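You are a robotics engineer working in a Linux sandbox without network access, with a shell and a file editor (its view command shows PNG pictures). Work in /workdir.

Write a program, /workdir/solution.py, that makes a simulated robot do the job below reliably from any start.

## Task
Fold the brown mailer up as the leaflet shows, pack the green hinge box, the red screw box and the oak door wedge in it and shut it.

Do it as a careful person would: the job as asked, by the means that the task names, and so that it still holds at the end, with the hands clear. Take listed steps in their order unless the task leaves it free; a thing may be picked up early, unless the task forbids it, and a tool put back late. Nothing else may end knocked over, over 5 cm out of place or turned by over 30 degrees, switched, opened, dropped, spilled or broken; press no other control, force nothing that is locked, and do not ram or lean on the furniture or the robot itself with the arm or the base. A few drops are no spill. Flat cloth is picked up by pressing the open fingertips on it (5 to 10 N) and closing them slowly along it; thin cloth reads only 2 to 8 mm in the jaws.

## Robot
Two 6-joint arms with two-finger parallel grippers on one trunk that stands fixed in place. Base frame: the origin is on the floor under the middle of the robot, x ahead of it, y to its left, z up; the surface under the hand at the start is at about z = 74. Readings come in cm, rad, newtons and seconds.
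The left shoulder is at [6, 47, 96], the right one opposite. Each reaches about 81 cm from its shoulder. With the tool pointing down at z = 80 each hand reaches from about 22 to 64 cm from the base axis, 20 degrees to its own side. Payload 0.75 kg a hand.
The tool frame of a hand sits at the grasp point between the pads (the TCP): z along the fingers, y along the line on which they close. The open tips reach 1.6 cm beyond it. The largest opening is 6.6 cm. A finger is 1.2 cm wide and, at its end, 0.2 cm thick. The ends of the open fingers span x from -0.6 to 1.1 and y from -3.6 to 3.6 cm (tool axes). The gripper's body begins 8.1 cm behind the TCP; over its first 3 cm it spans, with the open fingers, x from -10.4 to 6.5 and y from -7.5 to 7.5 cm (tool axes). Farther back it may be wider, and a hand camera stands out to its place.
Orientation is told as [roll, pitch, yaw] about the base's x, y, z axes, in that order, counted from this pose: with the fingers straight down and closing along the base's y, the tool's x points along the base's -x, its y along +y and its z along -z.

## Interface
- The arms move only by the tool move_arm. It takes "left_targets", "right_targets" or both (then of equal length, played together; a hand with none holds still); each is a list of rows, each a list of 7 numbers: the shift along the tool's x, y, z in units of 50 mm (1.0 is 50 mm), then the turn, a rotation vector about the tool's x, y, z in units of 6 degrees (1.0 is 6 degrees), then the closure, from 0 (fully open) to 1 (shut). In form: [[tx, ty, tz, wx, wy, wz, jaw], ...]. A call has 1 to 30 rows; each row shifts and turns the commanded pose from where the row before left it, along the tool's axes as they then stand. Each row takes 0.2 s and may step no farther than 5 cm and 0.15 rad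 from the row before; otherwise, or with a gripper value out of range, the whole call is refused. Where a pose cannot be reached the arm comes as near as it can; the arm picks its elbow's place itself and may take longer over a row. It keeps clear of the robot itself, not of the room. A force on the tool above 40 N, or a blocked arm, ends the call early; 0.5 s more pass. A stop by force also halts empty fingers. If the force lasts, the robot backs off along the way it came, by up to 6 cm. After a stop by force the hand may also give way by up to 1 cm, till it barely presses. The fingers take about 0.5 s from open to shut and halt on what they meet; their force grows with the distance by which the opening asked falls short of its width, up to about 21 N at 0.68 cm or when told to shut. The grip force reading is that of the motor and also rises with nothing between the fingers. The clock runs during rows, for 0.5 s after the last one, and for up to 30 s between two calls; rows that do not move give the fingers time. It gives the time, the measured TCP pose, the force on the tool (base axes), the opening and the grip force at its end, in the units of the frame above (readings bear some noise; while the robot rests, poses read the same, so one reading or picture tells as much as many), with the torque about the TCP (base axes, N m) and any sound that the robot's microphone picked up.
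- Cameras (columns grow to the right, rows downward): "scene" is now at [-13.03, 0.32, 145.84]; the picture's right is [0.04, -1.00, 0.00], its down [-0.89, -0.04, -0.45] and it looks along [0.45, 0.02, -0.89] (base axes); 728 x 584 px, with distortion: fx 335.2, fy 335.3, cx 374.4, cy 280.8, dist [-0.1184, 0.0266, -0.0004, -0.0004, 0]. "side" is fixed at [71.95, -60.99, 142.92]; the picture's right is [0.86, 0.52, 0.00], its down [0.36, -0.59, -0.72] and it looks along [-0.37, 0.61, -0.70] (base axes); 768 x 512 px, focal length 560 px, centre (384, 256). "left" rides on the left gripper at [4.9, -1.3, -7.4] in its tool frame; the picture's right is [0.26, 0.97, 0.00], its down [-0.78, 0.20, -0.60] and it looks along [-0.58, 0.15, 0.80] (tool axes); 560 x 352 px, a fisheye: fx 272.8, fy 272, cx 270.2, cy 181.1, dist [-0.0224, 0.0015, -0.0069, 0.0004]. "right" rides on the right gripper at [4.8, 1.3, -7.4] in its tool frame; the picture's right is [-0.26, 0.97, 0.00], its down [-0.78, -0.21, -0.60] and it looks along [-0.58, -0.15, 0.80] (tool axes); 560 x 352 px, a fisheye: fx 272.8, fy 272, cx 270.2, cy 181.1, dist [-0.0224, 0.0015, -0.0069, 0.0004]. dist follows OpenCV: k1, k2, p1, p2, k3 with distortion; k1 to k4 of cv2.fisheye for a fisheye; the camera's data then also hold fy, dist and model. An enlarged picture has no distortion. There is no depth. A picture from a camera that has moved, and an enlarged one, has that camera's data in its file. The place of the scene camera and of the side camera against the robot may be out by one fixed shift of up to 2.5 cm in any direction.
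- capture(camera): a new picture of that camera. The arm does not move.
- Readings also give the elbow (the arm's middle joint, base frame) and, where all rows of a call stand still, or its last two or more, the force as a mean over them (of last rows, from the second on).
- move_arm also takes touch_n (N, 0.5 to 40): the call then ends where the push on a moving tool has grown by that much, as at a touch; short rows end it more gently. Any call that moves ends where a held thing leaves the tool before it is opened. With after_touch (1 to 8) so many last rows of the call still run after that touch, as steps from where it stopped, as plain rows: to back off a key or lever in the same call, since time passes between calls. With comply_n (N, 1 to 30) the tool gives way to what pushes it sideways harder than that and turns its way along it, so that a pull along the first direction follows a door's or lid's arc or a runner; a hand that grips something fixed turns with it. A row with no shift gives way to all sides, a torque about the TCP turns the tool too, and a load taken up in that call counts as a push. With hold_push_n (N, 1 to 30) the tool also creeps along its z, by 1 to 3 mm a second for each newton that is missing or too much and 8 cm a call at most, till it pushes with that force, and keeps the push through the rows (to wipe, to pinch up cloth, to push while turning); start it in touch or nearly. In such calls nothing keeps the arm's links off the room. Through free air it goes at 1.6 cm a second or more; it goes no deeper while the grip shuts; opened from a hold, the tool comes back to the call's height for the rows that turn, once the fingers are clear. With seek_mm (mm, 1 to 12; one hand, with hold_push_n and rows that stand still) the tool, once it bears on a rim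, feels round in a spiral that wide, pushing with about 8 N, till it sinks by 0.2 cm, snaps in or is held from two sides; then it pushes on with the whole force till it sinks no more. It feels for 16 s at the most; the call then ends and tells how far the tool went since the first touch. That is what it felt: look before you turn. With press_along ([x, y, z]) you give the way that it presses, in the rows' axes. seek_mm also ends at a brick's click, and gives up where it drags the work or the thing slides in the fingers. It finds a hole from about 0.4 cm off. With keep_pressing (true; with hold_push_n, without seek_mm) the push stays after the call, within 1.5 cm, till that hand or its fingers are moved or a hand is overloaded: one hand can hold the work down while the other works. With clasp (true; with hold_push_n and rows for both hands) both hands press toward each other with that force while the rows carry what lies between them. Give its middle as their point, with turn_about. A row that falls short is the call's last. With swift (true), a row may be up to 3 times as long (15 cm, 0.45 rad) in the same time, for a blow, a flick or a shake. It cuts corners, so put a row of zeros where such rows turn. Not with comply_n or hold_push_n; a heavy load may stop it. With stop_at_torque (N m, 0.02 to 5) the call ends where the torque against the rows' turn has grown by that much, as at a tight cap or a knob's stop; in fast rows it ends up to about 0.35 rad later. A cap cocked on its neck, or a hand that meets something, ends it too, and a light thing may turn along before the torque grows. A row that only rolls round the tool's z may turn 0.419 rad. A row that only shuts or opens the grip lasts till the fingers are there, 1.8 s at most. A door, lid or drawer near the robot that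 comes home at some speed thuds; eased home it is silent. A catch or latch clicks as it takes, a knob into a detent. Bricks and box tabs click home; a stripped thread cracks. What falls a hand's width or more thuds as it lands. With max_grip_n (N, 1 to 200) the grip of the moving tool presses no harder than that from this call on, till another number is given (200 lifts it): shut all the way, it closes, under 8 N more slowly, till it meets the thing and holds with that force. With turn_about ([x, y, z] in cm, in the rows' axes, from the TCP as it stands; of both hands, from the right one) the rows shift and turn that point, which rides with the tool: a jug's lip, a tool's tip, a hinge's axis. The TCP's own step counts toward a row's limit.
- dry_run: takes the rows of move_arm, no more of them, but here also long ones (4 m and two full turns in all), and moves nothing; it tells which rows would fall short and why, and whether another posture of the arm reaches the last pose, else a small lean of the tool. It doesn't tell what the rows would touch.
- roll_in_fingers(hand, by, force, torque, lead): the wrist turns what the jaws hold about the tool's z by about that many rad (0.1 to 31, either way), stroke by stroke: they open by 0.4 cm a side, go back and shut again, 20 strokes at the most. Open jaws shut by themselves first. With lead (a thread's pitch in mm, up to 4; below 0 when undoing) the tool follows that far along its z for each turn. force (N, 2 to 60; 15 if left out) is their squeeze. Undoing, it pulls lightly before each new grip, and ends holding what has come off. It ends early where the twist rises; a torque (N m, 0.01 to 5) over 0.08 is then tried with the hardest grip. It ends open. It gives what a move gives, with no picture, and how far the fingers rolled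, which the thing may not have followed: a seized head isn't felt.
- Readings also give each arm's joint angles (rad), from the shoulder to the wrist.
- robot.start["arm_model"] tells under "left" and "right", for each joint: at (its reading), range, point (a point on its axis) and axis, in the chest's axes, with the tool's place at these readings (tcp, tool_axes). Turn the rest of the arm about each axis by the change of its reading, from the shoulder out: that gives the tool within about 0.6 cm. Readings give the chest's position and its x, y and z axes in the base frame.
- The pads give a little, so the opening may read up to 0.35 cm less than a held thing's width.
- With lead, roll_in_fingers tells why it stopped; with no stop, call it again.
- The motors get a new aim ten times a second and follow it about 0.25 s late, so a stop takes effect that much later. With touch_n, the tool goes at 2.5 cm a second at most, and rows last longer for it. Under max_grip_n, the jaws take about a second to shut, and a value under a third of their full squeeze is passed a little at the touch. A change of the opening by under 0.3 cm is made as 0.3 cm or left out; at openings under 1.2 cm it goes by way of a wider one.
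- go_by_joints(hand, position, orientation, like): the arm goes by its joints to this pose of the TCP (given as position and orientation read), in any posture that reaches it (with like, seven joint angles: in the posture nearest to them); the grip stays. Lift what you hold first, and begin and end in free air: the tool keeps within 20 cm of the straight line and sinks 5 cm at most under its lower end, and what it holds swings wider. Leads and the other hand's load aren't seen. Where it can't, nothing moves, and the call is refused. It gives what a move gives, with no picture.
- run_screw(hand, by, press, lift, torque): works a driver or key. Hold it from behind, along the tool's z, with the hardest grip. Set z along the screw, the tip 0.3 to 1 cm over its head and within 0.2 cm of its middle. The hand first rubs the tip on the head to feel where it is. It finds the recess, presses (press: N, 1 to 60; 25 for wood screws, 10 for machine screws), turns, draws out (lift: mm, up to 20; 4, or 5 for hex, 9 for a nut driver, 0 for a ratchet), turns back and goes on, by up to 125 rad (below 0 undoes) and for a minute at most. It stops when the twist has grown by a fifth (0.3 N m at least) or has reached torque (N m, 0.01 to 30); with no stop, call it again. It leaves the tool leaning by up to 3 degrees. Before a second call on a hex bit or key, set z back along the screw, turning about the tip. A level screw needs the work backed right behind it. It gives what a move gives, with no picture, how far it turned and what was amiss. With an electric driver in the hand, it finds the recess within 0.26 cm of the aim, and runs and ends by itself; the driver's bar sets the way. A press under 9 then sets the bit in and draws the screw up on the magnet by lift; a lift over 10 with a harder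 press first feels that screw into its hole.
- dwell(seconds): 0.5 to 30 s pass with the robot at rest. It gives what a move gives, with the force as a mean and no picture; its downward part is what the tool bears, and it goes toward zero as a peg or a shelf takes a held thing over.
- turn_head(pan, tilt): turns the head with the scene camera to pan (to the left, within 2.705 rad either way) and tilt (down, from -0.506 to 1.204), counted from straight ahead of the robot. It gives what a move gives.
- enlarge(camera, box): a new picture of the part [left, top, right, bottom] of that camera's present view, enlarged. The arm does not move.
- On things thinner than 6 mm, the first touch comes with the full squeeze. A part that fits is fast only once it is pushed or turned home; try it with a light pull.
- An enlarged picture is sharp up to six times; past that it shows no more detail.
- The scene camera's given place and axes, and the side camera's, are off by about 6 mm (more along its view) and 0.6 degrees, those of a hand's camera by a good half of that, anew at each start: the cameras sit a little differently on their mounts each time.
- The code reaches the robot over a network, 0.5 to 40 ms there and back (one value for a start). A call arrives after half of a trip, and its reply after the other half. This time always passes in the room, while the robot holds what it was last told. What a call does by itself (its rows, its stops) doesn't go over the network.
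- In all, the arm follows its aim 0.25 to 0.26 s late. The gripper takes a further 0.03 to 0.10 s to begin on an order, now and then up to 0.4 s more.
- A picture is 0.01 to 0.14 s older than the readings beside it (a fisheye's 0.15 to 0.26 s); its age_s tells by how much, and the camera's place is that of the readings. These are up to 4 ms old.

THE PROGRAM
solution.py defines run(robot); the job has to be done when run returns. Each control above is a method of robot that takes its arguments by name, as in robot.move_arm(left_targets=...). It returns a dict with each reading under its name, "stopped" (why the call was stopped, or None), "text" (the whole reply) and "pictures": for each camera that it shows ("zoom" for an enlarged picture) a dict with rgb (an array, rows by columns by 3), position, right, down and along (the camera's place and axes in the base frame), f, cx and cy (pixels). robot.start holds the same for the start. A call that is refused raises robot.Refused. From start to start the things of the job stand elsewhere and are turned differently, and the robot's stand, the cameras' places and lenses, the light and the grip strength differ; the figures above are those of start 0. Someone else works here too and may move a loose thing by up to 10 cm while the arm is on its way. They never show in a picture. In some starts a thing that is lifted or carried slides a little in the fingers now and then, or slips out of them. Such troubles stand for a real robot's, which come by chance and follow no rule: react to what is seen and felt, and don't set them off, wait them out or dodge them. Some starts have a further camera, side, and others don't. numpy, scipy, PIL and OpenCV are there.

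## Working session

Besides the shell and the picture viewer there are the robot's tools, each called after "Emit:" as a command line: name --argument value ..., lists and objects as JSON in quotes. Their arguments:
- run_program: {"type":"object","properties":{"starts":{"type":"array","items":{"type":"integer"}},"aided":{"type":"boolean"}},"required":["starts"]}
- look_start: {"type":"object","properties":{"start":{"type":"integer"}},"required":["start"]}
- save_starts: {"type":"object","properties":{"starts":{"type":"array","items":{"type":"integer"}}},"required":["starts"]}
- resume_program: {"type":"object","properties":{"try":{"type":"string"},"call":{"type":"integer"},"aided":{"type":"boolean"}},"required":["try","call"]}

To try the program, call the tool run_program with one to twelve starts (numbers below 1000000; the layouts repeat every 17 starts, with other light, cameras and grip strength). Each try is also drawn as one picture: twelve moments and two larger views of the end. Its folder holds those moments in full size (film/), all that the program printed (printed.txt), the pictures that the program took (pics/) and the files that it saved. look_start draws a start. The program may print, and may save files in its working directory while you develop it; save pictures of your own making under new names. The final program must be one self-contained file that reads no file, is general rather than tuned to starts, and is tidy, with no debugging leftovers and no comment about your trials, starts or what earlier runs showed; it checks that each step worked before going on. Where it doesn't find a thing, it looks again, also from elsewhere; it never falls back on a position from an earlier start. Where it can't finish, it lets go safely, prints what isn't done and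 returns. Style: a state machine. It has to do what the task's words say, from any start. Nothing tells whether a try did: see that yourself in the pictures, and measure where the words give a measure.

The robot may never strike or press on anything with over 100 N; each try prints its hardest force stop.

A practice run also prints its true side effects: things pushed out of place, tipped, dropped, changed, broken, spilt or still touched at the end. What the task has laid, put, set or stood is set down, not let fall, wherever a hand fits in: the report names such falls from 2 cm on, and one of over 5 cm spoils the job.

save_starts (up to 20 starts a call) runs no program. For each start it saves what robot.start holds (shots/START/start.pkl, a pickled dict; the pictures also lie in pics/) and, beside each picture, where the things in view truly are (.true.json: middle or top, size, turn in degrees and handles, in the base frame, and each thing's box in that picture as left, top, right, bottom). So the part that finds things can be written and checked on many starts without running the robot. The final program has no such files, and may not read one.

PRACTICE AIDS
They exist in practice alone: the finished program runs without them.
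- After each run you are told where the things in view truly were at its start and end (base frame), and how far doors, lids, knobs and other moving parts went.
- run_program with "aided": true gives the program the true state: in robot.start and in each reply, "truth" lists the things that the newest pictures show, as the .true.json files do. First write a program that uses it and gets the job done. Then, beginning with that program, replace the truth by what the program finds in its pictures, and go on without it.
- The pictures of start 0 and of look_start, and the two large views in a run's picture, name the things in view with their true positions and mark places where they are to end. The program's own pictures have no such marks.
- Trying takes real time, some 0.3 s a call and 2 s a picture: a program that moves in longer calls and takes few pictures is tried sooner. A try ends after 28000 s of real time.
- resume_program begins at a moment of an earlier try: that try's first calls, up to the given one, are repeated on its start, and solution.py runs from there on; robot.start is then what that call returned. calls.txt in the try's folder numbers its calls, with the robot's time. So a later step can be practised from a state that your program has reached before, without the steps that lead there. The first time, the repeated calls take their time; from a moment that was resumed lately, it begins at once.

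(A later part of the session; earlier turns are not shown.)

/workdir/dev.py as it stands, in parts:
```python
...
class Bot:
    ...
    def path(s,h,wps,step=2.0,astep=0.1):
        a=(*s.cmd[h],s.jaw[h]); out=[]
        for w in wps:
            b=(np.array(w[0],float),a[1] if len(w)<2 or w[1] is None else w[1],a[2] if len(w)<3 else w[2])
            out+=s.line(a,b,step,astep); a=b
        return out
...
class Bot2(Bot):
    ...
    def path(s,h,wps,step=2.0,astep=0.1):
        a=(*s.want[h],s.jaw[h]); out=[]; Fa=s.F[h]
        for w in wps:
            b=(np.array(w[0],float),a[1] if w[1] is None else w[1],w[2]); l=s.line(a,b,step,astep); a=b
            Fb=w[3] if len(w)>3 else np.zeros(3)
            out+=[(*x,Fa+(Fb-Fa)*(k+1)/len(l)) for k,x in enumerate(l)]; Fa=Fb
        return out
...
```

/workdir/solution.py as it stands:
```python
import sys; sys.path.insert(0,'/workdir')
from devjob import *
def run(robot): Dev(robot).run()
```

Emit:
run_program --starts '[6,3]' --aided true

```text
start 6: the program ran to its end; ended at 692 s after 410 calls; force stops 1, the hardest at 45 N; side effects: hp mailer front is still touched; hp mailer right inner is still touched; hp mailer left inner is still touched; hp mailer does not stay where it was left; picture: runs/065_start6/film.png
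truly, at the start (base frame, cm): brown mailer middle [32.4, -5.9, 74.1], turned -98.0 degrees; green hinge box middle [24.9, 40.8, 74.9], turned -17.0 degrees; brown mailer inside top [32.8, -5.9, 74.3], turned -98.0 degrees; red screw box middle [28.6, -34.8, 74.9], turned -167.0 degrees; oak door wedge middle [42.0, -30.8, 74.9], turned 155.0 degrees; brown mailer right back ear middle [39.4, -18.7, 74.1], turned to 0.0 degrees (shut 90.0, open 0.0); brown mailer right lid wing middle [48.3, -18.9, 74.1], turned to 0.0 degrees (shut 90.0, open 0.0); brown mailer right wall top middle [30.2, -22.0, 74.1], turned to 0.0 degrees (shut 90.0, open 0.0); brown mailer left outer wall middle [34.1, 6.7, 74.1], turned to -0.0 degrees (shut 90.0, open 0.0); brown mailer right inner wall middle [29.7, -25.4, 74.1], turned to 0.0 degrees (shut 90.0, open 0.0); brown mailer left wall top middle [34.6, 10.2, 74.1], turned to 0.0 degrees (shut 90.0, open 0.0); brown mailer right outer wall middle [30.7, -18.5, 74.1], turned to -0.0 degrees (shut 90.0, open 0.0); brown mailer left inner wall middle [35.0, 13.6, 74.1], turned to 0.0 degrees (shut 90.0, open 0.0); brown mailer left back ear middle [42.6, 4.6, 74.1], turned to 0.0 degrees (shut 90.0, open 0.0); brown mailer left front ear middle [25.4, 6.9, 74.1], turned to -0.0 degrees (shut 90.0, open 0.0); brown mailer back wall middle [41.1, -7.1, 74.1], turned to -0.0 degrees (shut 90.0, open 0.0)
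truly, at the end (base frame, cm): brown mailer middle [34.7, 0.4, 85.4], turned -91.0 degrees; green hinge box middle [24.9, 40.8, 74.9], turned -17.0 degrees; brown mailer inside top [35.1, 0.4, 85.4], turned -91.0 degrees; red screw box middle [29.7, -42.8, 74.9], turned 178.0 degrees; oak door wedge middle [42.2, -42.7, 74.9], turned 179.0 degrees; brown mailer left outer wall middle [36.0, 10.0, 88.4], turned to 89.8 degrees (shut 90.0, open 0.0); brown mailer right outer wall middle [35.8, -9.2, 88.4], turned to 90.0 degrees (shut 90.0, open 0.0); brown mailer right inner wall middle [35.9, -8.3, 88.8], turned to 115.7 degrees (shut 90.0, open 0.0); brown mailer left inner wall middle [36.1, 9.0, 88.8], turned to 113.6 degrees (shut 90.0, open 0.0); brown mailer right back ear middle [39.2, -8.9, 87.2], turned to 89.5 degrees (shut 90.0, open 0.0); brown mailer left back ear middle [39.4, 9.6, 87.2], turned to 89.5 degrees (shut 90.0, open 0.0); brown mailer left wall top middle [37.2, 9.7, 91.4], turned to 57.7 degrees (shut 90.0, open 0.0); brown mailer right wall top middle [37.0, -8.9, 91.5], turned to 58.4 degrees (shut 90.0, open 0.0); brown mailer left front ear middle [32.7, 9.7, 89.9], turned to 89.5 degrees (shut 90.0, open 0.0); brown mailer right front ear middle [32.5, -8.8, 89.9], turned to 89.5 degrees (shut 90.0, open 0.0); brown mailer left lid wing middle [45.5, 11.0, 93.8], turned to 16.0 degrees (shut 90.0, open 0.0)
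truly, parts that move: brown mailer right back ear turns from 90 (shut) to 0 (open) degrees: 0 at the start, -0.6 to 156 on the way, 89.5 at the end; brown mailer right lid wing turns from 90 (shut) to 0 (open) degrees: 0 at the start, 0 to 0.2 on the way, 0.2 at the end; brown mailer right wall top turns from 90 (shut) to 0 (open) degrees: 0 at the start, -0.2 to 65.4 on the way, 58.4 at the end; brown mailer left outer wall turns from 90 (shut) to 0 (open) degrees: -0 at the start, -0.1 to 90.6 on the way, 89.8 at the end; brown mailer right inner wall turns from 90 (shut) to 0 (open) degrees: 0 at the start, -0.1 to 117.7 on the way, 115.7 at the end; brown mailer left wall top turns from 90 (shut) to 0 (open) degrees: 0 at the start, -0.4 to 65.7 on the way, 57.7 at the end; brown mailer right outer wall turns from 90 (shut) to 0 (open) degrees: -0 at the start, -0.1 to 90.7 on the way, 90 at the end; brown mailer left inner wall turns from 90 (shut) to 0 (open) degrees: 0 at the start, 0 to 118.3 on the way, 113.6 at the end
-96 t0
[14] @289 fold_ear left front t493: B~77 F~87 lW=16 lid~-13 rBE=92 rFE=85 |[40.9, -0.4, 74.1] -97 t0
[15] @305 fold_ear left back t522: B~78 F~87 lBE~86 lW=16 lid~-13 rBE=92 rFE=85 |[41.0, -0.2, 74.1] -96 t0
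[16] @321 curl_side left t548: B~78 F~87 lBE~86 lI=14 lW=16 lid~-13 rBE=92 rFE=85 |[41.1, -0.1, 74.1] -96 t0
[17] @337 raise_side left t581: B~77 F~87 lBE~86 lI=12 lO=36 lW=16 lid~-13 rBE=92 rFE=85 |[41.2, 0.0, 74.1] -96 t0
[18] @353 curl_side right t608: B~77 F~87 lBE~86 lI=12 lO=36 lW=16 lid~-13 rBE=92 rFE=85 rI=18 |[41.2, -0.1, 74.1] -96 t0
[19] @369 raise_side right t640: B~76 F~86 lBE~86 lI=12 lO=36 lW=16 lid~-13 rBE=92 rFE=85 rI=16 rO=36 |[41.4, -0.2, 74.1] -96 t0
[20] @385 straighten_back_wall t668: B~80 F~86 lBE=86 lI=12 lO=37 lW=16 lid~3 rBE~92 rFE=85 rI=16 rO=37 |[40.6, 0.4, 74.1] -90 t0
   * 406 stopped in row 4 (right hand): the held thing left the tool; the commanded pose is now the
   * 410 stopped in row 8 (right hand): the force on the tool passed its limit at 45 N (the reading
[21] @401 roll_sides t692: B~80 F~82 lI=114 lT=58 lW=16 lid~3 rI=116 rT=58 |[34.7, 0.4, 85.5] -91 t22
Traceback (most recent call last):
  File "/workdir/devjob.py", line 61, in run
    try: job.run()
         ~~~~~~~^^
  File "/workdir/src/p9_job.py", line 501, in run
    self.step(*state)
    ~~~~~~~~~^^^^^^^^
  File "/workdir/devjob.py", line 57, in logged
    try: step(job,*state)
         ~~~~^^^^^^^^^^^^
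  File "/workdir/src/p9_job.py", line 492, in step
    self.inspect()
    ~~~~~~~~~~~~^^
  File "/workdir/src/p8_bench.py", line 35, in inspect
    self.travel(both(WATCH), Place(np.clip(self.mailer.x, 33, 44), np.clip(self.mailer.y, -8, 8), SQUARE))
    ~~~~~~~~~~~^^^^^^^^^^^^^^^^^^^^^^^^^^^^^^^^^^^^^^^^^^^^^^^^^^^^^^^^^^^^^^^^^^^^^^^^^^^^^^^^^^^^^^^^^^^
  File "/workdir/src/p8_bench.py", line 51, in travel
    self.room.travel({hand: (frame or self.mailer).way(spot, hand) for hand, spot in spots.items()})
    ~~~~~~~~~~~~~~~~^^^^^^^^^^^^^^^^^^^^^^^^^^^^^^^^^^^^^^^^^^^^^^^^^^^^^^^^^^^^^^^^^^^^^^^^^^^^^^^^
  File "/workdir/src/p3_room.py", line 129, in travel
    self.body.play({hand: paths[hand] for hand in turn})
    ~~~~~~~~~~~~~~^^^^^^^^^^^^^^^^^^^^^^^^^^^^^^^^^^^^^^
  File "/workdir/src/p1_arm.py", line 185, in play
    raise Trouble(stop or f"the {short[0]} hand fell short")
S.Trouble: stopped in row 8 (right hand): the force on the tool passed its limit at 45 N (the readings are from after the stop); the commanded pose is now the measured one

start 3: the program ran to its end; ended at 792 s after 472 calls; force stops 1, the hardest at 40 N; side effects: hp mailer lid is still touched; hp mailer left dust is still touched; hp mailer right roll is still touched; hp mailer right inner is still touched; picture: runs/065_start3/film.png
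truly, at the start (base frame, cm): brown mailer middle [30.2, -7.9, 74.1], turned -69.0 degrees; green hinge box middle [38.0, 30.5, 74.9], turned 81.0 degrees; brown mailer inside top [30.6, -7.8, 74.3], turned -69.0 degrees; red screw box middle [24.0, -28.1, 74.9], turned 94.0 degrees; oak door wedge middle [51.1, -32.6, 74.9], turned 99.0 degrees; brown mailer right wall top middle [36.0, -23.1, 74.1], turned to 0.0 degrees (shut 90.0, open 0.0); brown mailer right inner wall middle [37.2, -26.3, 74.1], turned to 0.0 degrees (shut 90.0, open 0.0); brown mailer right outer wall middle [34.7, -19.8, 74.1], turned to -0.0 degrees (shut 90.0, open 0.0); brown mailer right back ear middle [42.5, -15.8, 74.1], turned to 0.0 degrees (shut 90.0, open 0.0); brown mailer right front ear middle [26.3, -22.0, 74.1], turned to -0.0 degrees (shut 90.0, open 0.0); brown mailer left outer wall middle [25.6, 4.0, 74.1], turned to -0.0 degrees (shut 90.0, open 0.0); brown mailer left wall top middle [24.4, 7.3, 74.1], turned to 0.0 degrees (shut 90.0, open 0.0); brown mailer left back ear middle [34.1, 6.2, 74.1], turned to 0.0 degrees (shut 90.0, open 0.0); brown mailer right lid wing middle [50.4, -11.7, 74.1], turned to 0.0 degrees (shut 90.0, open 0.0); brown mailer left inner wall middle [23.2, 10.5, 74.1], turned to 0.0 degrees (shut 90.0, open 0.0); brown mailer back wall middle [38.4, -4.8, 74.1], turned to -0.0 degrees (shut 90.0, open 0.0)
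truly, at the end (base frame, cm): brown mailer middle [32.4, -40.5, 84.7], turned 36.0 degrees; green hinge box middle [39.0, 41.6, 74.9], turned -180.0 degrees; brown mailer inside top [32.2, -40.1, 84.7], turned 36.0 degrees; red screw box middle [32.2, -43.4, 74.9], turned 176.0 degrees; oak door wedge middle [51.1, -41.6, 74.9], turned 180.0 degrees; brown mailer right inner wall middle [30.9, -35.6, 98.0], turned to 52.0 degrees (shut 90.0, open 0.0); brown mailer right wall top middle [34.1, -35.3, 97.0], turned to -6.0 degrees (shut 90.0, open 0.0); brown mailer right lid wing middle [27.9, -30.6, 97.6], turned to -0.4 degrees (shut 90.0, open 0.0); brown mailer right outer wall middle [36.0, -36.0, 94.2], turned to 69.5 degrees (shut 90.0, open 0.0); brown mailer right back ear middle [34.5, -33.7, 92.0], turned to 91.3 degrees (shut 90.0, open 0.0); brown mailer right front ear middle [35.7, -39.5, 94.5], turned to 88.8 degrees (shut 90.0, open 0.0); brown mailer lid middle [21.9, -35.0, 89.8], turned to 3.9 degrees (shut 90.0, open 0.0); brown mailer back wall middle [28.8, -35.1, 84.6], turned to 90.1 degrees (shut 90.0, open 0.0); brown mailer front wall middle [31.1, -45.6, 88.7], turned to 87.0 degrees (shut 90.0, open 0.0); brown mailer tuck flap middle [15.4, -35.1, 94.8], turned to 1.2 degrees (shut 90.0, open 0.0); brown mailer left lid wing middle [17.2, -36.1, 83.7], turned to -113.9 degrees (shut 90.0, open 0.0)
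truly, parts that move: brown mailer right wall top turns from 90 (shut) to 0 (open) degrees: 0 at the start, -31.4 to 69.4 on the way, -6 at the end; brown mailer right inner wall turns from 90 (shut) to 0 (open) degrees: 0 at the start, 0 to 134 on the way, 52 at the end; brown mailer right outer wall turns from 90 (shut) to 0 (open) degrees: -0 at the start, -0.1 to 90.4 on the way, 69.5 at the end; brown mailer right back ear turns from 90 (shut) to 0 (open) degrees: 0 at the start, -0.6 to 154.1 on the way, 91.3 at the end; brown mailer right front ear turns from 90 (shut) to 0 (open) degrees: -0 at the start, -56.7 to 149.2 on the way, 88.8 at the end; brown mailer left outer wall turns from 90 (shut) to 0 (open) degrees: -0 at the start, -0.1 to 90.4 on the way, 71.8 at the end; brown mailer left wall top turns from 90 (shut) to 0 (open) degrees: 0 at the start, -0.5 to 69.4 on the way, 43.8 at the end; brown mailer left back ear turns from 90 (shut) to 0 (open) degrees: 0 at the start, -10.3 to 153.1 on the way, 85.8 at the end
|[40.9, 1.0, 74.1] -92 t0
[20] @384 curl_side right t674: B~76 F~89 lI=14 lO=37 lW=15 lid~-14 rFE=88 rI=16 |[41.1, 0.8, 74.1] -91 t0
[21] @400 raise_side right t706: B~76 F~89 lI=14 lO=37 lW=15 lid~-14 rFE=88 rI=14 rO=36 |[41.1, 0.8, 74.1] -91 t0
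[22] @416 straighten_back_wall t733: B~81 F~89 lI=14 lO=38 lW=15 lid~5 rFE=88 rI=14 rO=37 |[40.4, 1.3, 74.1] -86 t0
   * 436 stopped in row 19 (left hand): the held thing left the tool; the commanded pose is now the
   * 439 stopped in row 2 (left hand): the force on the tool passed its limit at 40 N (the readings
roll_sides: stopped in row 2 (left hand): the force on the tool passed its limit at 40 N (the readings are from after the stop); the commanded pose is now the measured one
[23] @432 roll_sides t763: B=51 F=87 lBE=85 lI~70 lO~72 lT~44 lW~15 lid=3 rBE=87 rFE=88 rI=79 rO=53 rT=27 |[34.4, -21.3, 80.7] -10 t38
straighten_back_wall: the mailer has been moved
[24] @448 straighten_back_wall t780: B=90 F=87 lBE~86 lI~62 lO~72 lT~44 lW=-135 lid=4 rI=37 rT=-10 |[31.5, -42.1, 83.9] 47 t51
roll_sides: the left arm has no posture for the next step
[25] @459 roll_sides t787: B=90 F=87 lBE~86 lI~62 lO~72 lT~44 lW=-131 lid=4 rI=44 rT=-11 |[32.0, -41.4, 82.3] 42 t47
roll_sides: the left arm has no posture for the next step
[26] @468 roll_sides t792: B=90 F=87 lBE~86 lI~62 lO~72 lT~44 lW=-114 lid=4 rI=52 rO=70 rT=-6 |[32.4, -40.5, 84.7] 36 t54
Traceback (most recent call last):
  File "/workdir/devjob.py", line 61, in run
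    try: job.run()
         ~~~~~~~^^
  File "/workdir/src/p9_job.py", line 501, in run
    self.step(*state)
    ~~~~~~~~~^^^^^^^^
  File "/workdir/devjob.py", line 57, in logged
    try: step(job,*state)
         ~~~~^^^^^^^^^^^^
  File "/workdir/src/p9_job.py", line 492, in step
    self.inspect()
    ~~~~~~~~~~~~^^
  File "/workdir/src/p8_bench.py", line 35, in inspect
    self.travel(both(WATCH), Place(np.clip(self.mailer.x, 33, 44), np.clip(self.mailer.y, -8, 8), SQUARE))
    ~~~~~~~~~~~^^^^^^^^^^^^^^^^^^^^^^^^^^^^^^^^^^^^^^^^^^^^^^^^^^^^^^^^^^^^^^^^^^^^^^^^^^^^^^^^^^^^^^^^^^^
  File "/workdir/src/p8_bench.py", line 51, in travel
    self.room.travel({hand: (frame or self.mailer).way(spot, hand) for hand, spot in spots.items()})
    ~~~~~~~~~~~~~~~~^^^^^^^^^^^^^^^^^^^^^^^^^^^^^^^^^^^^^^^^^^^^^^^^^^^^^^^^^^^^^^^^^^^^^^^^^^^^^^^^
  File "/workdir/src/p3_room.py", line 131, in travel
    raise Trouble(f"no free way for the {' and '.join(goals)} hand")
S.Trouble: no free way for the left and right hand
```

```bash
cd /workdir; cut -c1-170 runs/065_start6/printed.txt | sed -n 6,20p; echo; cut -c1-170 runs/065_start3/printed.txt | sed -n 6,30p; grep -A12 "roll_sides" runs/065_start6/moves.txt | head -14;  grep -A12 "roll_sides" runs/065_start3/moves.txt | head -8
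```

```text
[2] @89 set_aside red screw box t160:  |[32.4, -5.9, 74.1] -98 t0
  item oak door wedge [-0.14 -0.13 -0.01]
[3] @108 set_aside oak door wedge t185:  |[32.4, -5.9, 74.1] -98 t0
  item red screw box [-0.11 -0.02  0.99]
[4] @126 set_aside red screw box t208:  |[32.4, -5.9, 74.1] -98 t0
[5] @144 place_blank t222:  |[33.8, -1.3, 74.2] -90 t0
[6] @157 lift_wing t248: lW~16 |[34.0, -0.9, 74.2] -91 t0
[7] @174 raise_lid t297: B~47 lW=16 |[33.8, -0.5, 74.1] -89 t0
[8] @196 slide_blank  t308: B~46 lW=16 |[38.4, -0.2, 74.2] -88 t0
[9] @208 fold_back_wall t345: B~78 lW=16 lid~-14 |[38.2, 0.0, 74.1] -87 t0
[10] @224 lift_front_wall t370: B~77 F~21 lW=16 lid~-14 |[39.2, -0.2, 74.1] -92 t0
[11] @241 fold_front_wall t403: B~76 F~87 lFE=-13 lW=16 lid~-14 rFE=-14 |[40.0, -0.6, 74.1] -96 t0
[12] @257 fold_ear right front t434: B~74 F~85 lFE=-13 lW=16 lid~-13 rFE=85 |[40.8, -0.2, 74.1] -96 t0
[13] @273 fold_ear right back t463: B~78 F~85 lFE=-13 lW=16 lid~-13 rBE=92 rFE=85 |[40.8, -0.4, 74.1] -96 t0
[14] @289 fold_ear left front t493: B~77 F~87 lW=16 lid~-13 rBE=92 rFE=85 |[40.9, -0.4, 74.1] -97 t0

  item oak door wedge [0.06 0.16 0.02]
[3] @107 set_aside oak door wedge t186:  |[30.2, -7.9, 74.1] -69 t0
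  item red screw box [-0.13  0.01 -1.98]
[4] @125 set_aside red screw box t215:  |[30.2, -7.9, 74.1] -69 t0
[5] @144 place_blank t230:  |[33.1, -0.5, 74.2] -87 t0
[6] @157 lift_wing t255: lW=18 |[33.1, -0.4, 74.2] -87 t0
[7] @174 raise_lid t305: B~47 lW=16 |[32.8, -0.1, 74.1] -85 t0
[8] @196 slide_blank  t316: B~46 lW=16 |[38.6, 0.2, 74.2] -86 t0
[9] @208 fold_back_wall t354: B~78 lW=16 lid~-14 |[38.4, 0.3, 74.1] -85 t0
[10] @224 lift_front_wall t378: B~76 F~21 lW=16 lid~-14 |[39.6, 0.7, 74.1] -89 t0
[11] @240 fold_front_wall t411: B~76 F~91 lFE=-28 lW=16 lid~-14 rFE=-29 |[40.0, 0.7, 74.1] -91 t0
[12] @256 fold_ear right front t442: B~76 F~91 lFE=-28 lW=16 lid~-14 rFE=-12 |[40.2, 0.6, 74.1] -91 t0
[13] @272 fold_ear right front t472: B~75 F~88 lFE=-28 lW=16 lid~-14 rFE=88 |[40.3, 0.4, 74.1] -91 t0
[14] @288 fold_ear right back t501: B~78 F~88 lFE=-28 lW=16 lid~-14 rFE=88 |[40.3, 0.3, 74.1] -91 t0
[15] @304 fold_ear left front t531: B~77 F~90 lFE=-13 lW=16 lid~-14 rFE=88 |[40.4, 0.4, 74.1] -91 t0
[16] @320 fold_ear left front t560: B~76 F~89 lW=16 lid~-14 rFE=88 |[40.7, 0.6, 74.1] -92 t0
[17] @336 fold_ear left back t589: B~78 F~89 lW=15 lid~-14 rFE=88 |[40.7, 0.8, 74.1] -91 t0
[18] @352 curl_side left t615: B~78 F~89 lI=16 lW=15 lid~-14 rFE=88 |[40.8, 0.8, 74.1] -91 t0
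[19] @368 raise_side left t647: B~77 F~89 lI=14 lO=37 lW=15 lid~-14 rFE=88 |[40.9, 1.0, 74.1] -92 t0
[20] @384 curl_side right t674: B~76 F~89 lI=14 lO=37 lW=15 lid~-14 rFE=88 rI=16 |[41.1, 0.8, 74.1] -91 t0
[21] @400 raise_side right t706: B~76 F~89 lI=14 lO=37 lW=15 lid~-14 rFE=88 rI=14 rO=36 |[41.1, 0.8, 74.1] -91 t0
[22] @416 straighten_back_wall t733: B~81 F~89 lI=14 lO=38 lW=15 lid~5 rFE=88 rI=14 rO=37 |[40.4, 1.3, 74.1] -86 t0
   * 436 stopped in row 19 (left hand): the held thing left the tool; the commanded pose is now the
   * 439 stopped in row 2 (left hand): the force on the tool passed its limit at 40 N (the readings
roll_sides: stopped in row 2 (left hand): the force on the tool passed its limit at 40 N (the readings are from after the stop); the commanded pose is now the measured on
[21] roll_sides @401
    405 l[8.5  0.12 2.29]<[8.75 0.   2.26] F[ 5. -5. 13.] w1.04 r[ 8.81 -0.11  2.  ]<[8.75 0.   2.26] F[ 3. -4. 13.] w1.04 B~80 F=86 lI=112 lT=66 lW~16 lid~3 rI=113 rT=65 |[40.4, 0.5, 74.1] -90 t0
    407 l[9.06 0.32 0.74]<[9.28 0.   1.  ] F[-7.  5.  9.] w1.04 r[9.38 0.03 0.78]<[9.28 0.   1.  ] F[-4.  5. 11.] w0.93 B~80 F=86 lI=118 lT=61 lW~16 lid~3 rI=118 rT=62 |[40.4, 0.5, 74.1] -90 t0
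    408 l[9.37 0.35 1.  ]<[9.28 0.   1.  ] F[-0.  1. -4.] w3.02 r[9.29 0.02 1.05]<[9.28 0.   1.  ] F[ 0.  0. -2.] w3.02 B~80 F=86 lI=113 lT=59 lW~16 lid~3 rI=111 rT=59 |[40.7, 0.3, 74.3] -89 t2
    409 l[9.45 0.32 8.95]<[9.28 0.   9.  ] F[-1.  1. -3.] w3.02 r[9.49 0.17 8.66]<[9.28 0.   9.  ] F[-1.  1. -3.] w3.04 B~80 F=82 lI=114 lT=59 lW~16 lid~3 rI=111 rT=59 |[40.3, 0.4, 82.1] -89 t12
[23] roll_sides @432
    437 l[ 8.89 -0.14  2.19]<[8.75 0.   2.26] F[ 1. -2. 17.] w0.82 r[ 8.88 -0.2   1.79]<[8.75 0.   2.26] F[-1.  2. 14.] w0.82 B~81 F=89 lI=111 lT=69 lW~15 lid~5 rI=111 rT=69 |[40.3, 1.2, 74.1] -86 t0
    438 l[ 9.26 -0.06  2.18]<[9.28 0.   1.  ] F[  8. -10.  33.] w0.82 r[ 9.27 -0.13  1.78]<[9.28 0.   1.  ] F[ 7. -9. 28.] w0.82 B~81 F=89 lI=111 lT=69 lW~15 lid~5 rI=111 rT=69 |[40.3, 1.2, 74.1] -86 t0
    439 l[ 9.81 -0.13  0.72]<[9.28 0.   1.  ] F[-1. -0.  2.] w3.02 r[ 9.35 -0.24  0.75]<[9.28 0.   1.  ] F[-2.  0. -1.] w2.98 B~81 F=88 lI=108 lT=66 lW~15 lid~5 rI=105 rT=65 |[40.3, 1.1, 74.1] -86 t0
[24] straighten_back_wall @448
[25] roll_sides @459
[26] roll_sides @468
```

```bash
cd /workdir; cat runs/047_start6/solution.py; sed -n '/def roll4/,/^def /p' ex_side.py; cut -c1-220 runs/047_start6/printed.txt | head -60
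```

```text
import sys; sys.path.insert(0,'/workdir')
from ex_side import *
def run(robot):
    e=Exp(robot,(46,'rolled')); b=e.b; L,R=LEFT,RIGHT; M=Mailer(39.8,1.5,-89.6); FOOT[0]=66
    A=SA(90,-25)
    def mv(z,g,F=0,n=1,x=9.28): b.move(both(lambda h:[M.way(h,(x,0,z),A,g,None,(0,0,-F))]*n),step=0.5); e.look(); e.rep((z,g,F),M,L)
    mv(2,1.3,0,2); mv(3,1.3); mv(3,0.9,0,2); mv(1,0.9,8); mv(1,0.7,8,2); mv(1,0.0,16,2); mv(1,1.3,0,2); print(e.spy.last['text'][:1500])
    mv(2,3,0,2); mv(9,3)
    M=e.look(); e.view('scene',M.origin+[0,0,5],70); e.ck('off')
    for h in HANDS:
        if M.folds[h+' inner wall']+M.folds[h+' wall top']>170:
            b.grip(h,0)
            for F in (0,5,10,15):
                b.move({h:[M.way(h,(9.0,0,6.7),A,0,None,(0,0,-F))]},step=0.7); t=e.spy.last['text']; e.look(); e.rep('press %d'%F,M,h)
            print(t)
            b.move({h:[M.way(h,(9.0,0,9),A,0)]}); e.look(); e.rep('pressed')
    e.view('scene',M.origin+[0,0,5],70)
def roll4(M,h,T=ROLL4):
    out=[]
    for k,be,de,a,p,lean,free,fx,fz in T:
        U=strip(be,de,a,0.15); g=np.clip((FLOOR_X+0.15+free-U[0])/sin(p),0,6.5) if k>=8 else 6.5
        out.append(M.way(h,U,SA(p,lean),g,UP,(-fx,0,fz)))
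    return out
(2, 1.3, 0) [9.02 0.02 1.99] F[-0.1  0.4 -3. ] w1.3 B~82 F=84 lBE=90 lFE=90 lI=108 lO=90 lT=70 lW~16 lid~5 rBE=90 rFE=90 rI=100 rO=90 rT=79 |[40.0, 1.5, 74.1] -90 t0
(3, 1.3, 0) [8.99 0.05 3.11] F[ 0.8  -0.61 -3.8 ] w1.3 B~82 F=84 lBE=90 lFE=90 lI=107 lO=90 lT=70 lW~16 lid~5 rBE=90 rFE=90 rI=100 rO=90 rT=79 |[39.8, 1.7, 74.9] -90 t6
(3, 0.9, 0) [9.06 0.22 3.24] F[ 3.6   0.57 -2.5 ] w0.9 B~82 F=84 lBE=90 lFE=90 lI=110 lO=90 lT=70 lW~16 lid~5 rBE=90 rFE=90 rI=102 rO=90 rT=79 |[39.7, 1.5, 74.8] -90 t7
   * 270 heard click, click
   * TEXT ['heard: click, click']
(1, 0.9, 8) [ 8.99 -0.61  0.56] F[3.91 0.97 7.9 ] w1.0 B~82 F=84 lBE=90 lFE=90 lI=108 lO=90 lT=72 lW~16 lid~5 rBE=90 rFE=90 rI=100 rO=90 rT=80 |[39.7, 1.4, 74.1] -90 t0
(1, 0.7, 8) [ 8.95 -0.6   0.6 ] F[ 1.7  -0.61 10.8 ] w0.8 B~82 F=86 lBE=90 lFE=90 lI=107 lO=90 lT=73 lW~16 lid~5 rBE=90 rFE=90 rI=100 rO=90 rT=80 |[39.7, 1.4, 74.1] -90 t0
(1, 0.0, 16) [ 8.96 -0.6   0.59] F[ 4.72  2.97 17.6 ] w0.8 B~82 F=86 lBE=90 lFE=90 lI=107 lO=90 lT=73 lW~16 lid~5 rBE=90 rFE=90 rI=100 rO=90 rT=80 |[39.7, 1.4, 74.1] -90 t0
(1, 1.3, 0) [9.07 0.03 0.99] F[ 0.29 -1.3  -3.1 ] w1.4 B~82 F=87 lBE=90 lFE=90 lI=106 lO=90 lT=73 lW~16 lid~5 rBE=90 rFE=90 rI=100 rO=90 rT=80 |[39.9, 1.5, 74.1] -90 t0
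taken
(2, 3, 0) [9.11 0.08 2.02] F[ 1.9   0.29 -3.6 ] w3.0 B~82 F~87 lBE=90 lFE=90 lI=106 lO=90 lT=73 lW=16 lid~5 rBE=90 rFE=90 rI=100 rO=90 rT=80 |[39.9, 1.5, 74.1] -90 t0
(9, 3, 0) [ 9.22 -0.    9.02] F[ 0.3  0.6 -2.9] w3.0 B~82 F~87 lBE~90 lFE=90 lI=106 lO=90 lT=73 lW=16 lid~5 rBE=90 rFE=90 rI=100 rO=90 rT=80 |[39.9, 1.5, 74.1] -90 t0
CK off 283
press 0 [8.71 0.14 7.09] F[-4.29 -3.71  4.2 ] w0.0 B~82 F~87 lBE=90 lFE=90 lI=101 lO=90 lT=78 lW=16 lid~5 rBE~90 rFE=90 rI=100 rO=90 rT=80 |[40.0, 1.4, 74.1] -90 t0
   * 287 heard click, click
   * TEXT ['heard: click, click']
press 5 [8.72 0.13 6.96] F[ 3.69  2.21 11.2 ] w0.0 B~82 F~87 lBE=90 lFE=90 lI=98 lO=90 lT=81 lW=16 lid~5 rBE~90 rFE=90 rI=100 rO=90 rT=80 |[40.0, 1.4, 74.2] -90 t0
press 10 [8.82 0.12 6.93] F[ 3.29  2.21 15.9 ] w0.0 B~82 F~87 lBE=90 lFE=90 lI=96 lO=90 lT=83 lW=16 lid~5 rBE~90 rFE=90 rI=100 rO=90 rT=80 |[40.0, 1.4, 74.3] -90 t1
press 15 [8.95 0.16 6.87] F[ 1.29  2.7  20.4 ] w0.0 B~82 F~87 lBE=90 lFE=90 lI=90 lO=90 lT=90 lW=16 lid~5 rBE~90 rFE=90 rI=100 rO=90 rT=80 |[40.0, 1.4, 74.5] -90 t2
t: 441.1
left_position: [39.35, 11.55, 82.04]
left_orientation: [-0.044, -0.384, 0.085]
left_contact_force: [2.7, -1.3, 20.4]
left_torque: [-0.05, -0.2, -0.12]
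left_grip_width: 0.0
left_grasp_force: 26.2
left_joint angles: [0.937, 0.52, 0.0, 1.716, -0.469, 0.716, 1.342]
left_elbow: [17.9, 30.8, 119.1]
right_position: [40.15, -8.63, 84.69]
right_orientation: [-0.073, -0.44, 0.049]
right_contact_force: [-0.2, 0.6, -2.4]
right_torque: [0.04, 0.0, 0.0]
right_grip_width: 3.04
right_grasp_force: 0.1
right_joint angles: [0.995, 0.571, 0.0, 1.536, -0.518, 0.897, 1.262]
right_elbow: [17.58, -29.19, 117.99]
left joints allow a turn about the tool's z of: [4.363, -1.571]
chest position: [-0.03, -0.0, 96.01]
chest axes: [[1.0, 0.0, 0.0002], [0.0, 1.0, 0.0001], [-0.0002, -0.0001, 1.0]]
head pan, tilt: [-0.093, 0.991]
pressed  B~82 F~87 lBE=90 lFE=90 lI=89 lO=90 lT=90 lW=16 lid~5 rBE~90 rFE=90 rI=100 rO=90 rT=80 |[39.9, 2.0, 74.1] -90 t0
press 0 [8.94 0.44 6.91] F[ 3.31 -2.39  2.2 ] w0.0 B~82 F~87 lBE~90 lFE=90 lI=89 lO=90 lT=90 lW=16 lid~5 rBE=90 rFE=90 rI=100 rO=90 rT=80 |[39.9, 2.0, 74.1] -90 t0
press 5 [9.12 0.35 6.73] F[-0.71  3.    9.7 ] w0.0 B~82 F~87 lBE~90 lFE=90 lI=89 lO=90 lT=90 lW=16 lid~5 rBE=90 rFE=90 rI=100 rO=90 rT=80 |[39.9, 2.0, 74.2] -90 t0
press 10 [9.25 0.4  6.72] F[ 1.09  2.3  16.1 ] w0.0 B~82 F~87 lBE~90 lFE=90 lI=89 lO=90 lT=90 lW=16 lid~5 rBE=90 rFE=90 rI=100 rO=90 rT=80 |[39.9, 2.0, 74.4] -90 t1
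press 15 [9.24 0.36 6.67] F[-1.2  1.5 25.3] w0.0 B~82 F~87 lBE~90 lFE=90 lI=89 lO=90 lT=90 lW=16 lid~5 rBE=90 rFE=90 rI=100 rO=90 rT=80 |[39.9, 2.0, 74.4] -90 t1
t: 446.9
left_position: [39.43, 11.61, 84.16]
left_orientation: [-0.032, -0.391, 0.071]
left_contact_force: [0.7, 0.1, -2.6]
left_torque: [-0.08, -0.04, 0.0]
left_grip_width: 0.0
left_grasp_force: 25.5
left_joint angles: [0.939, 0.48, 0.0, 1.7, -0.452, 0.771, 1.302]
left_elbow: [17.31, 31.51, 119.8]
right_position: [40.28, -8.67, 82.18]
right_orientation: [-0.068, -0.433, 0.017]
right_contact_force: [1.5, 1.2, 25.3]
right_torque: [0.02, -0.01, -0.01]
right_grip_width: 0.0
right_grasp_force: 22.3
```

```bash
cd /workdir
cut -c1-170 runs/065_start6/printed.txt | sed -n 1,6p; sed -n '/fold_back_wall/,/fold_ear right back/p' runs/065_start6/moves.txt | cut -c1-200;  sed -n '/fold_front_wall/,/fold_ear right back/p' runs/065_start3/moves.txt | cut -c1-200
```

```text
[0] @0 survey t4:  |[32.4, -5.9, 74.1] -98 t0
  cal [0.59 0.71 1.01] [ 0.6 -0.1  0.3 -4.4 -0.1  1.8] [ 0.4  0.  -0.1  0.9 -2.7  1.6]
[1] @4 calibrate t135:  |[32.4, -5.9, 74.1] -98 t0
  item red screw box [-0.27 -0.03 -0.01]
   * 97 stopped in row 1 (right hand): the held thing left the tool; the commanded pose is now the
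[2] @89 set_aside red screw box t160:  |[32.4, -5.9, 74.1] -98 t0
[9] fold_back_wall @208
    211 r[-0.92 -3.69  1.2 ]<[-1.  -4.3  1.5] F[ 2. -2.  2.] w4.00 B=46 lW=16 |[38.4, -0.2, 74.2] -88 t0
    212 r[-0.94 -3.73  0.98]<[-1.  -4.3  0. ] F[ 8. -5. 15.] w4.00 B=46 lW=16 |[38.7, 0.2, 74.1] -88 t0
    213 r[-0.85 -3.62  1.1 ]<[-1.   -4.3   0.98] F[-9.  6. 17.] w4.00 B=46 lW=16 |[38.5, 0.0, 74.1] -88 t0
    215 l[ 5.99 15.29  5.54]<[ 6.   14.99  5.98] F[ 2. -6.  3.] w0.00 B=46 lW=16 |[38.4, 0.0, 74.1] -88 t0
    216 l[6.15 2.51 3.88]<[6.   1.2  3.24] F[-6. 12. 11.] w0.00 B=136 lBE=-3 lW=16 lid=-26 |[38.3, 0.0, 74.1] -87 t0
    218 l[16.69  8.97  6.14]<[17.    8.31  6.54] F[-2.  5. -5.] w0.00 B=78 lW=16 lid~-30 |[38.2, 0.0, 74.1] -87 t0
    219 r[-0.23 -3.89  5.1 ]<[-0.83 -4.9   5.98] F[-4.  2. -4.] w4.00 B=78 lW=16 lid=-14 |[38.2, 0.0, 74.1] -87 t0
[10] lift_front_wall @224
    227 r[8.97 1.81 1.41]<[8.9 1.5 1.5] F[ 3. -4.  3.] w2.00 l[ -3.95 -12.53   0.81]<[ -4.   -12.85   1.2 ] F[ 3. -2.  2.] w6.61 B=78 lW~16 lid=-14 |[38.2, 0.0, 74.1] -87 t0
    228 r[8.66 2.49 1.02]<[8.9 1.5 0. ] F[ 3. -2. 11.] w2.00 l[ -4.17 -12.47  -0.01]<[ -4.   -12.85  -0.3 ] F[ 7. -3.  9.] w6.58 B=77 lW~16 lid=-14 |[38.2, 0.1, 74.1] -87 t0
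    229 l[ -4.22 -12.45   0.04]<[ -4.   -12.85  -0.8 ] F[17. -6. 17.] w6.61 B=77 lW~16 lid=-14 |[38.2, 0.1, 74.1] -87 t0
    230 r[8.67 1.18 0.96]<[8.9  1.5  1.02] F[-7.  4. 24.] w2.00 B=77 lW~16 lid=-14 |[38.2, 0.1, 74.1] -87 t0
    232 l[ -4.06 -11.77   0.03]<[ -4.   -11.75   0.04] F[  4. -11.   6.] w6.61 r[8.57 0.73 1.01]<[9.   1.48 1.01] F[-4.  7. 25.] w2.06 B=77 lW~16 lid=-14 |[38.3, 0.0, 74.2] -87 t0
    233 l[ -4.17 -10.41   3.84]<[-4.   -8.03  5.66] F[ 13. -14.   4.] w6.61 B=77 F=40 lW~16 lid=-14 |[39.2, -0.1, 74.2] -92 t0
    235 l[ -4.58 -14.3    1.69]<[ -4.   -14.05   2.54] F[-8.  4. -3.] w6.61 r[8.47 0.88 1.05]<[9.   1.48 1.01] F[-1. -2. 21.] w2.00 B=77 F=21 lW~16 lid=-14 |[39.2, -0.1, 74.1] -92 t0
    236 r[9.63 1.45 3.5 ]<[10.    1.48  4.01] F[-3.  3. -4.] w2.00 B=77 F=21 lW~16 lid=-14 |[39.2, -0.2, 74.1] -92 t0
[11] fold_front_wall @241
    244 r[8.84 2.27 1.58]<[8.9 1.5 1.5] F[ 2. -0.  2.] w2.00 B=77 F=21 lW~16 lid=-14 |[39.2, -0.2, 74.1] -92 t0
    245 r[8.61 2.77 1.05]<[8.9 1.5 0. ] F[ 5. -3. 11.] w2.00 B=77 F=21 lW~16 lid=-14 |[39.2, -0.2, 74.1] -92 t0
    246 r[8.58 1.26 1.05]<[8.9  1.5  1.05] F[-6.  3. 22.] w2.00 B=77 F=21 lW~16 lid=-14 |[39.2, -0.2, 74.1] -92 t0
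    249 l[-1.84 -2.46  2.73]<[-2.   -1.55  2.6 ] F[  9. -13.  20.] w2.67 r[8.54 1.32 1.04]<[8.9  1.5  1.05] F[-6.  7. 21.] w1.88 B=76 F=144 lFE=-17 lW~16 lid=-14 rFE=-25 |[40.0, -0.5, 74.1] -96 t0
    251 l[-1.79 -8.38  8.27]<[-2.   -7.85  9.  ] F[-4.  4. -2.] w3.45 B=76 F=87 lFE=-13 lW~16 lid=-14 rFE=-14 |[40.0, -0.6, 74.1] -96 t0
    252 r[9.49 1.45 3.7 ]<[9.9  1.5  4.05] F[-4.  3. -4.] w2.00 B=76 F=87 lFE=-13 lW~16 lid=-14 rFE=-14 |[40.0, -0.6, 74.1] -96 t0
[12] fold_ear right front @257
    260 l[ 2.32 -1.75  0.99]<[ 2.  -1.7  1.5] F[-1.  1.  3.] w1.83 B=76 F=87 lFE=-13 lW~16 lid=-14 rFE=-14 |[40.0, -0.6, 74.1] -96 t0
    261 l[ 2.29 -1.83  0.49]<[ 2.  -1.7  0. ] F[ 7. -7. 15.] w1.83 B=75 F=87 lFE=-13 lW~16 lid=-14 rFE=-14 |[40.2, -0.8, 74.1] -96 t0
    262 l[ 2.28 -1.79  0.49]<[ 2.   -1.7   0.49] F[-2. -1. 20.] w1.83 B=75 F=87 lFE=-13 lW~16 lid=-14 rFE=-14 |[40.2, -0.8, 74.1] -96 t0
    264 r[13.7  -8.05  1.4 ]<[12.6 -8.4  1.6] F[19. -8. 12.] w0.78 B=74 F=77 lFE=-13 lW~16 lid=-13 rFE=-10 |[40.5, -0.3, 74.1] -96 t0
    265 r[ 7.18 -4.08  1.32]<[ 6.5  -3.84  1.6 ] F[ 6. -3.  5.] w1.86 B=74 F=88 lFE=-13 lW~16 lid~-13 rFE=147 |[40.7, -0.1, 74.1] -96 t0
    267 r[16.83 -6.34  1.79]<[16.5  -5.85  1.6 ] F[-3.  2. -4.] w3.57 B=74 F=85 lFE=-13 lW~16 lid~-13 rFE=85 |[40.7, -0.1, 74.1] -96 t0
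    268 l[ 1.82 -2.16  8.43]<[ 2.18 -1.92  8.99] F[-1.  1. -2.] w1.83 B=74 F=85 lFE=-13 lW=16 lid=-13 rFE=85 |[40.8, -0.2, 74.1] -96 t0
[13] fold_ear right back @273
[11] fold_front_wall @240
    243 r[9.06 1.77 1.38]<[8.9 1.5 1.5] F[ 2. -3.  3.] w2.00 B=76 F=21 lW~16 lid=-14 |[39.6, 0.7, 74.1] -89 t0
    244 r[8.97 2.56 0.97]<[8.9 1.5 0. ] F[ 5. -3. 12.] w2.00 B=76 F=21 lW~16 lid=-14 |[39.6, 0.8, 74.1] -89 t0
    245 r[8.97 1.57 0.96]<[8.9  1.5  0.97] F[-3.  2. 22.] w2.00 B=76 F=21 lW~16 lid=-14 |[39.6, 0.8, 74.2] -89 t0
    248 l[-2.01 -2.37  2.55]<[-2.   -1.55  2.6 ] F[  7. -12.  19.] w2.52 r[9.01 1.44 0.85]<[9.   1.5  0.97] F[-5.  4. 23.] w1.88 B=76 F=148 lFE=-28 lW~16 lid=-14 rFE=-40 |[40.0, 0.7, 74.1] -91 t0
    250 l[-1.55 -8.04  8.04]<[-2.   -7.85  9.  ] F[-1.  2. -3.] w3.50 B=76 F=91 lFE=-28 lW~16 lid=-14 rFE=-29 |[40.0, 0.7, 74.2] -91 t0
    251 r[9.87 1.57 3.76]<[10.    1.5   3.97] F[-3.  4. -4.] w2.00 B=76 F=91 lFE=-28 lW~16 lid=-14 rFE=-29 |[40.0, 0.7, 74.1] -91 t0
[12] fold_ear right front @256
    259 l[ 2.19 -1.56  1.08]<[ 2.  -1.7  1.5] F[-1.  0.  2.] w1.75 B=76 F=91 lFE=-28 lW~16 lid=-14 rFE=-29 |[40.0, 0.7, 74.1] -91 t0
    260 l[ 2.24 -1.75  0.53]<[ 2.  -1.7  0. ] F[ 8. -6. 15.] w1.75 B=76 F=91 lFE=-28 lW~16 lid=-14 rFE=-29 |[40.2, 0.5, 74.1] -91 t0
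    261 l[ 2.26 -1.72  0.57]<[ 2.   -1.7   0.53] F[-4.  2. 20.] w1.75 B=76 F=91 lFE=-28 lW~16 lid=-14 rFE=-29 |[40.2, 0.5, 74.1] -91 t0
    263 r[12.76 -7.88  1.47]<[12.6 -8.4  1.6] F[ 5. -5.  5.] w0.95 B=76 F=88 lFE=-28 lW~16 lid=-14 rFE=-36 |[40.2, 0.5, 74.1] -91 t0
    264 r[ 6.6  -3.86  1.32]<[ 6.5  -3.84  1.6 ] F[ 5. -5.  3.] w2.00 B=76 F=92 lFE=-28 lW~16 lid~-14 rFE=-5 |[40.2, 0.5, 74.1] -91 t0
    266 r[16.38 -5.82  1.58]<[16.5  -5.85  1.6 ] F[-1.  3. -4.] w3.62 B=76 F=91 lFE=-28 lW~16 lid~-14 rFE=-12 |[40.2, 0.6, 74.1] -91 t0
    267 l[ 2.24 -1.83  8.58]<[ 2.2  -1.9   9.03] F[-0. -0. -3.] w1.75 B=76 F=91 lFE=-28 lW=16 lid=-14 rFE=-12 |[40.2, 0.6, 74.1] -91 t0
[13] fold_ear right front @272
    275 l[ 2.19 -1.49  1.09]<[ 2.  -1.7  1.5] F[-1.  1.  2.] w1.82 B=76 F=91 lFE=-28 lW~16 lid=-14 rFE=-12 |[40.2, 0.6, 74.1] -91 t0
    276 l[ 2.21 -1.51  0.58]<[ 2.  -1.7  0. ] F[ 7. -5. 16.] w1.82 B=75 F=91 lFE=-28 lW~16 lid=-14 rFE=-12 |[40.3, 0.4, 74.1] -91 t0
    277 l[ 2.25 -1.54  0.5 ]<[ 2.   -1.7   0.58] F[-3.  2. 20.] w1.82 B=75 F=91 lFE=-28 lW~16 lid=-14 rFE=-12 |[40.3, 0.4, 74.1] -91 t0
    279 r[12.74 -7.92  1.41]<[12.6 -8.4  1.6] F[ 4. -2.  3.] w0.90 B=75 F=92 lFE=-28 lW~16 lid=-14 rFE=-7 |[40.3, 0.4, 74.1] -91 t0
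    280 r[ 6.84 -3.73  1.14]<[ 6.5  -3.84  1.6 ] F[ 8. -6.  4.] w2.02 B=75 F=88 lFE=-28 lW~16 lid~-14 rFE=148 |[40.3, 0.4, 74.1] -91 t0
    282 r[16.38 -6.16  1.46]<[16.5  -5.85  1.6 ] F[-3.  3. -4.] w3.62 B=75 F=88 lFE=-28 lW~16 lid~-14 rFE=88 |[40.3, 0.4, 74.1] -91 t0
    283 l[ 2.42 -1.52  8.45]<[ 2.2  -1.81  9.08] F[-1.  0. -2.] w1.82 B=75 F=88 lFE=-28 lW=16 lid=-14 rFE=88 |[40.3, 0.4, 74.1] -91 t0
[14] fold_ear right back @288
```

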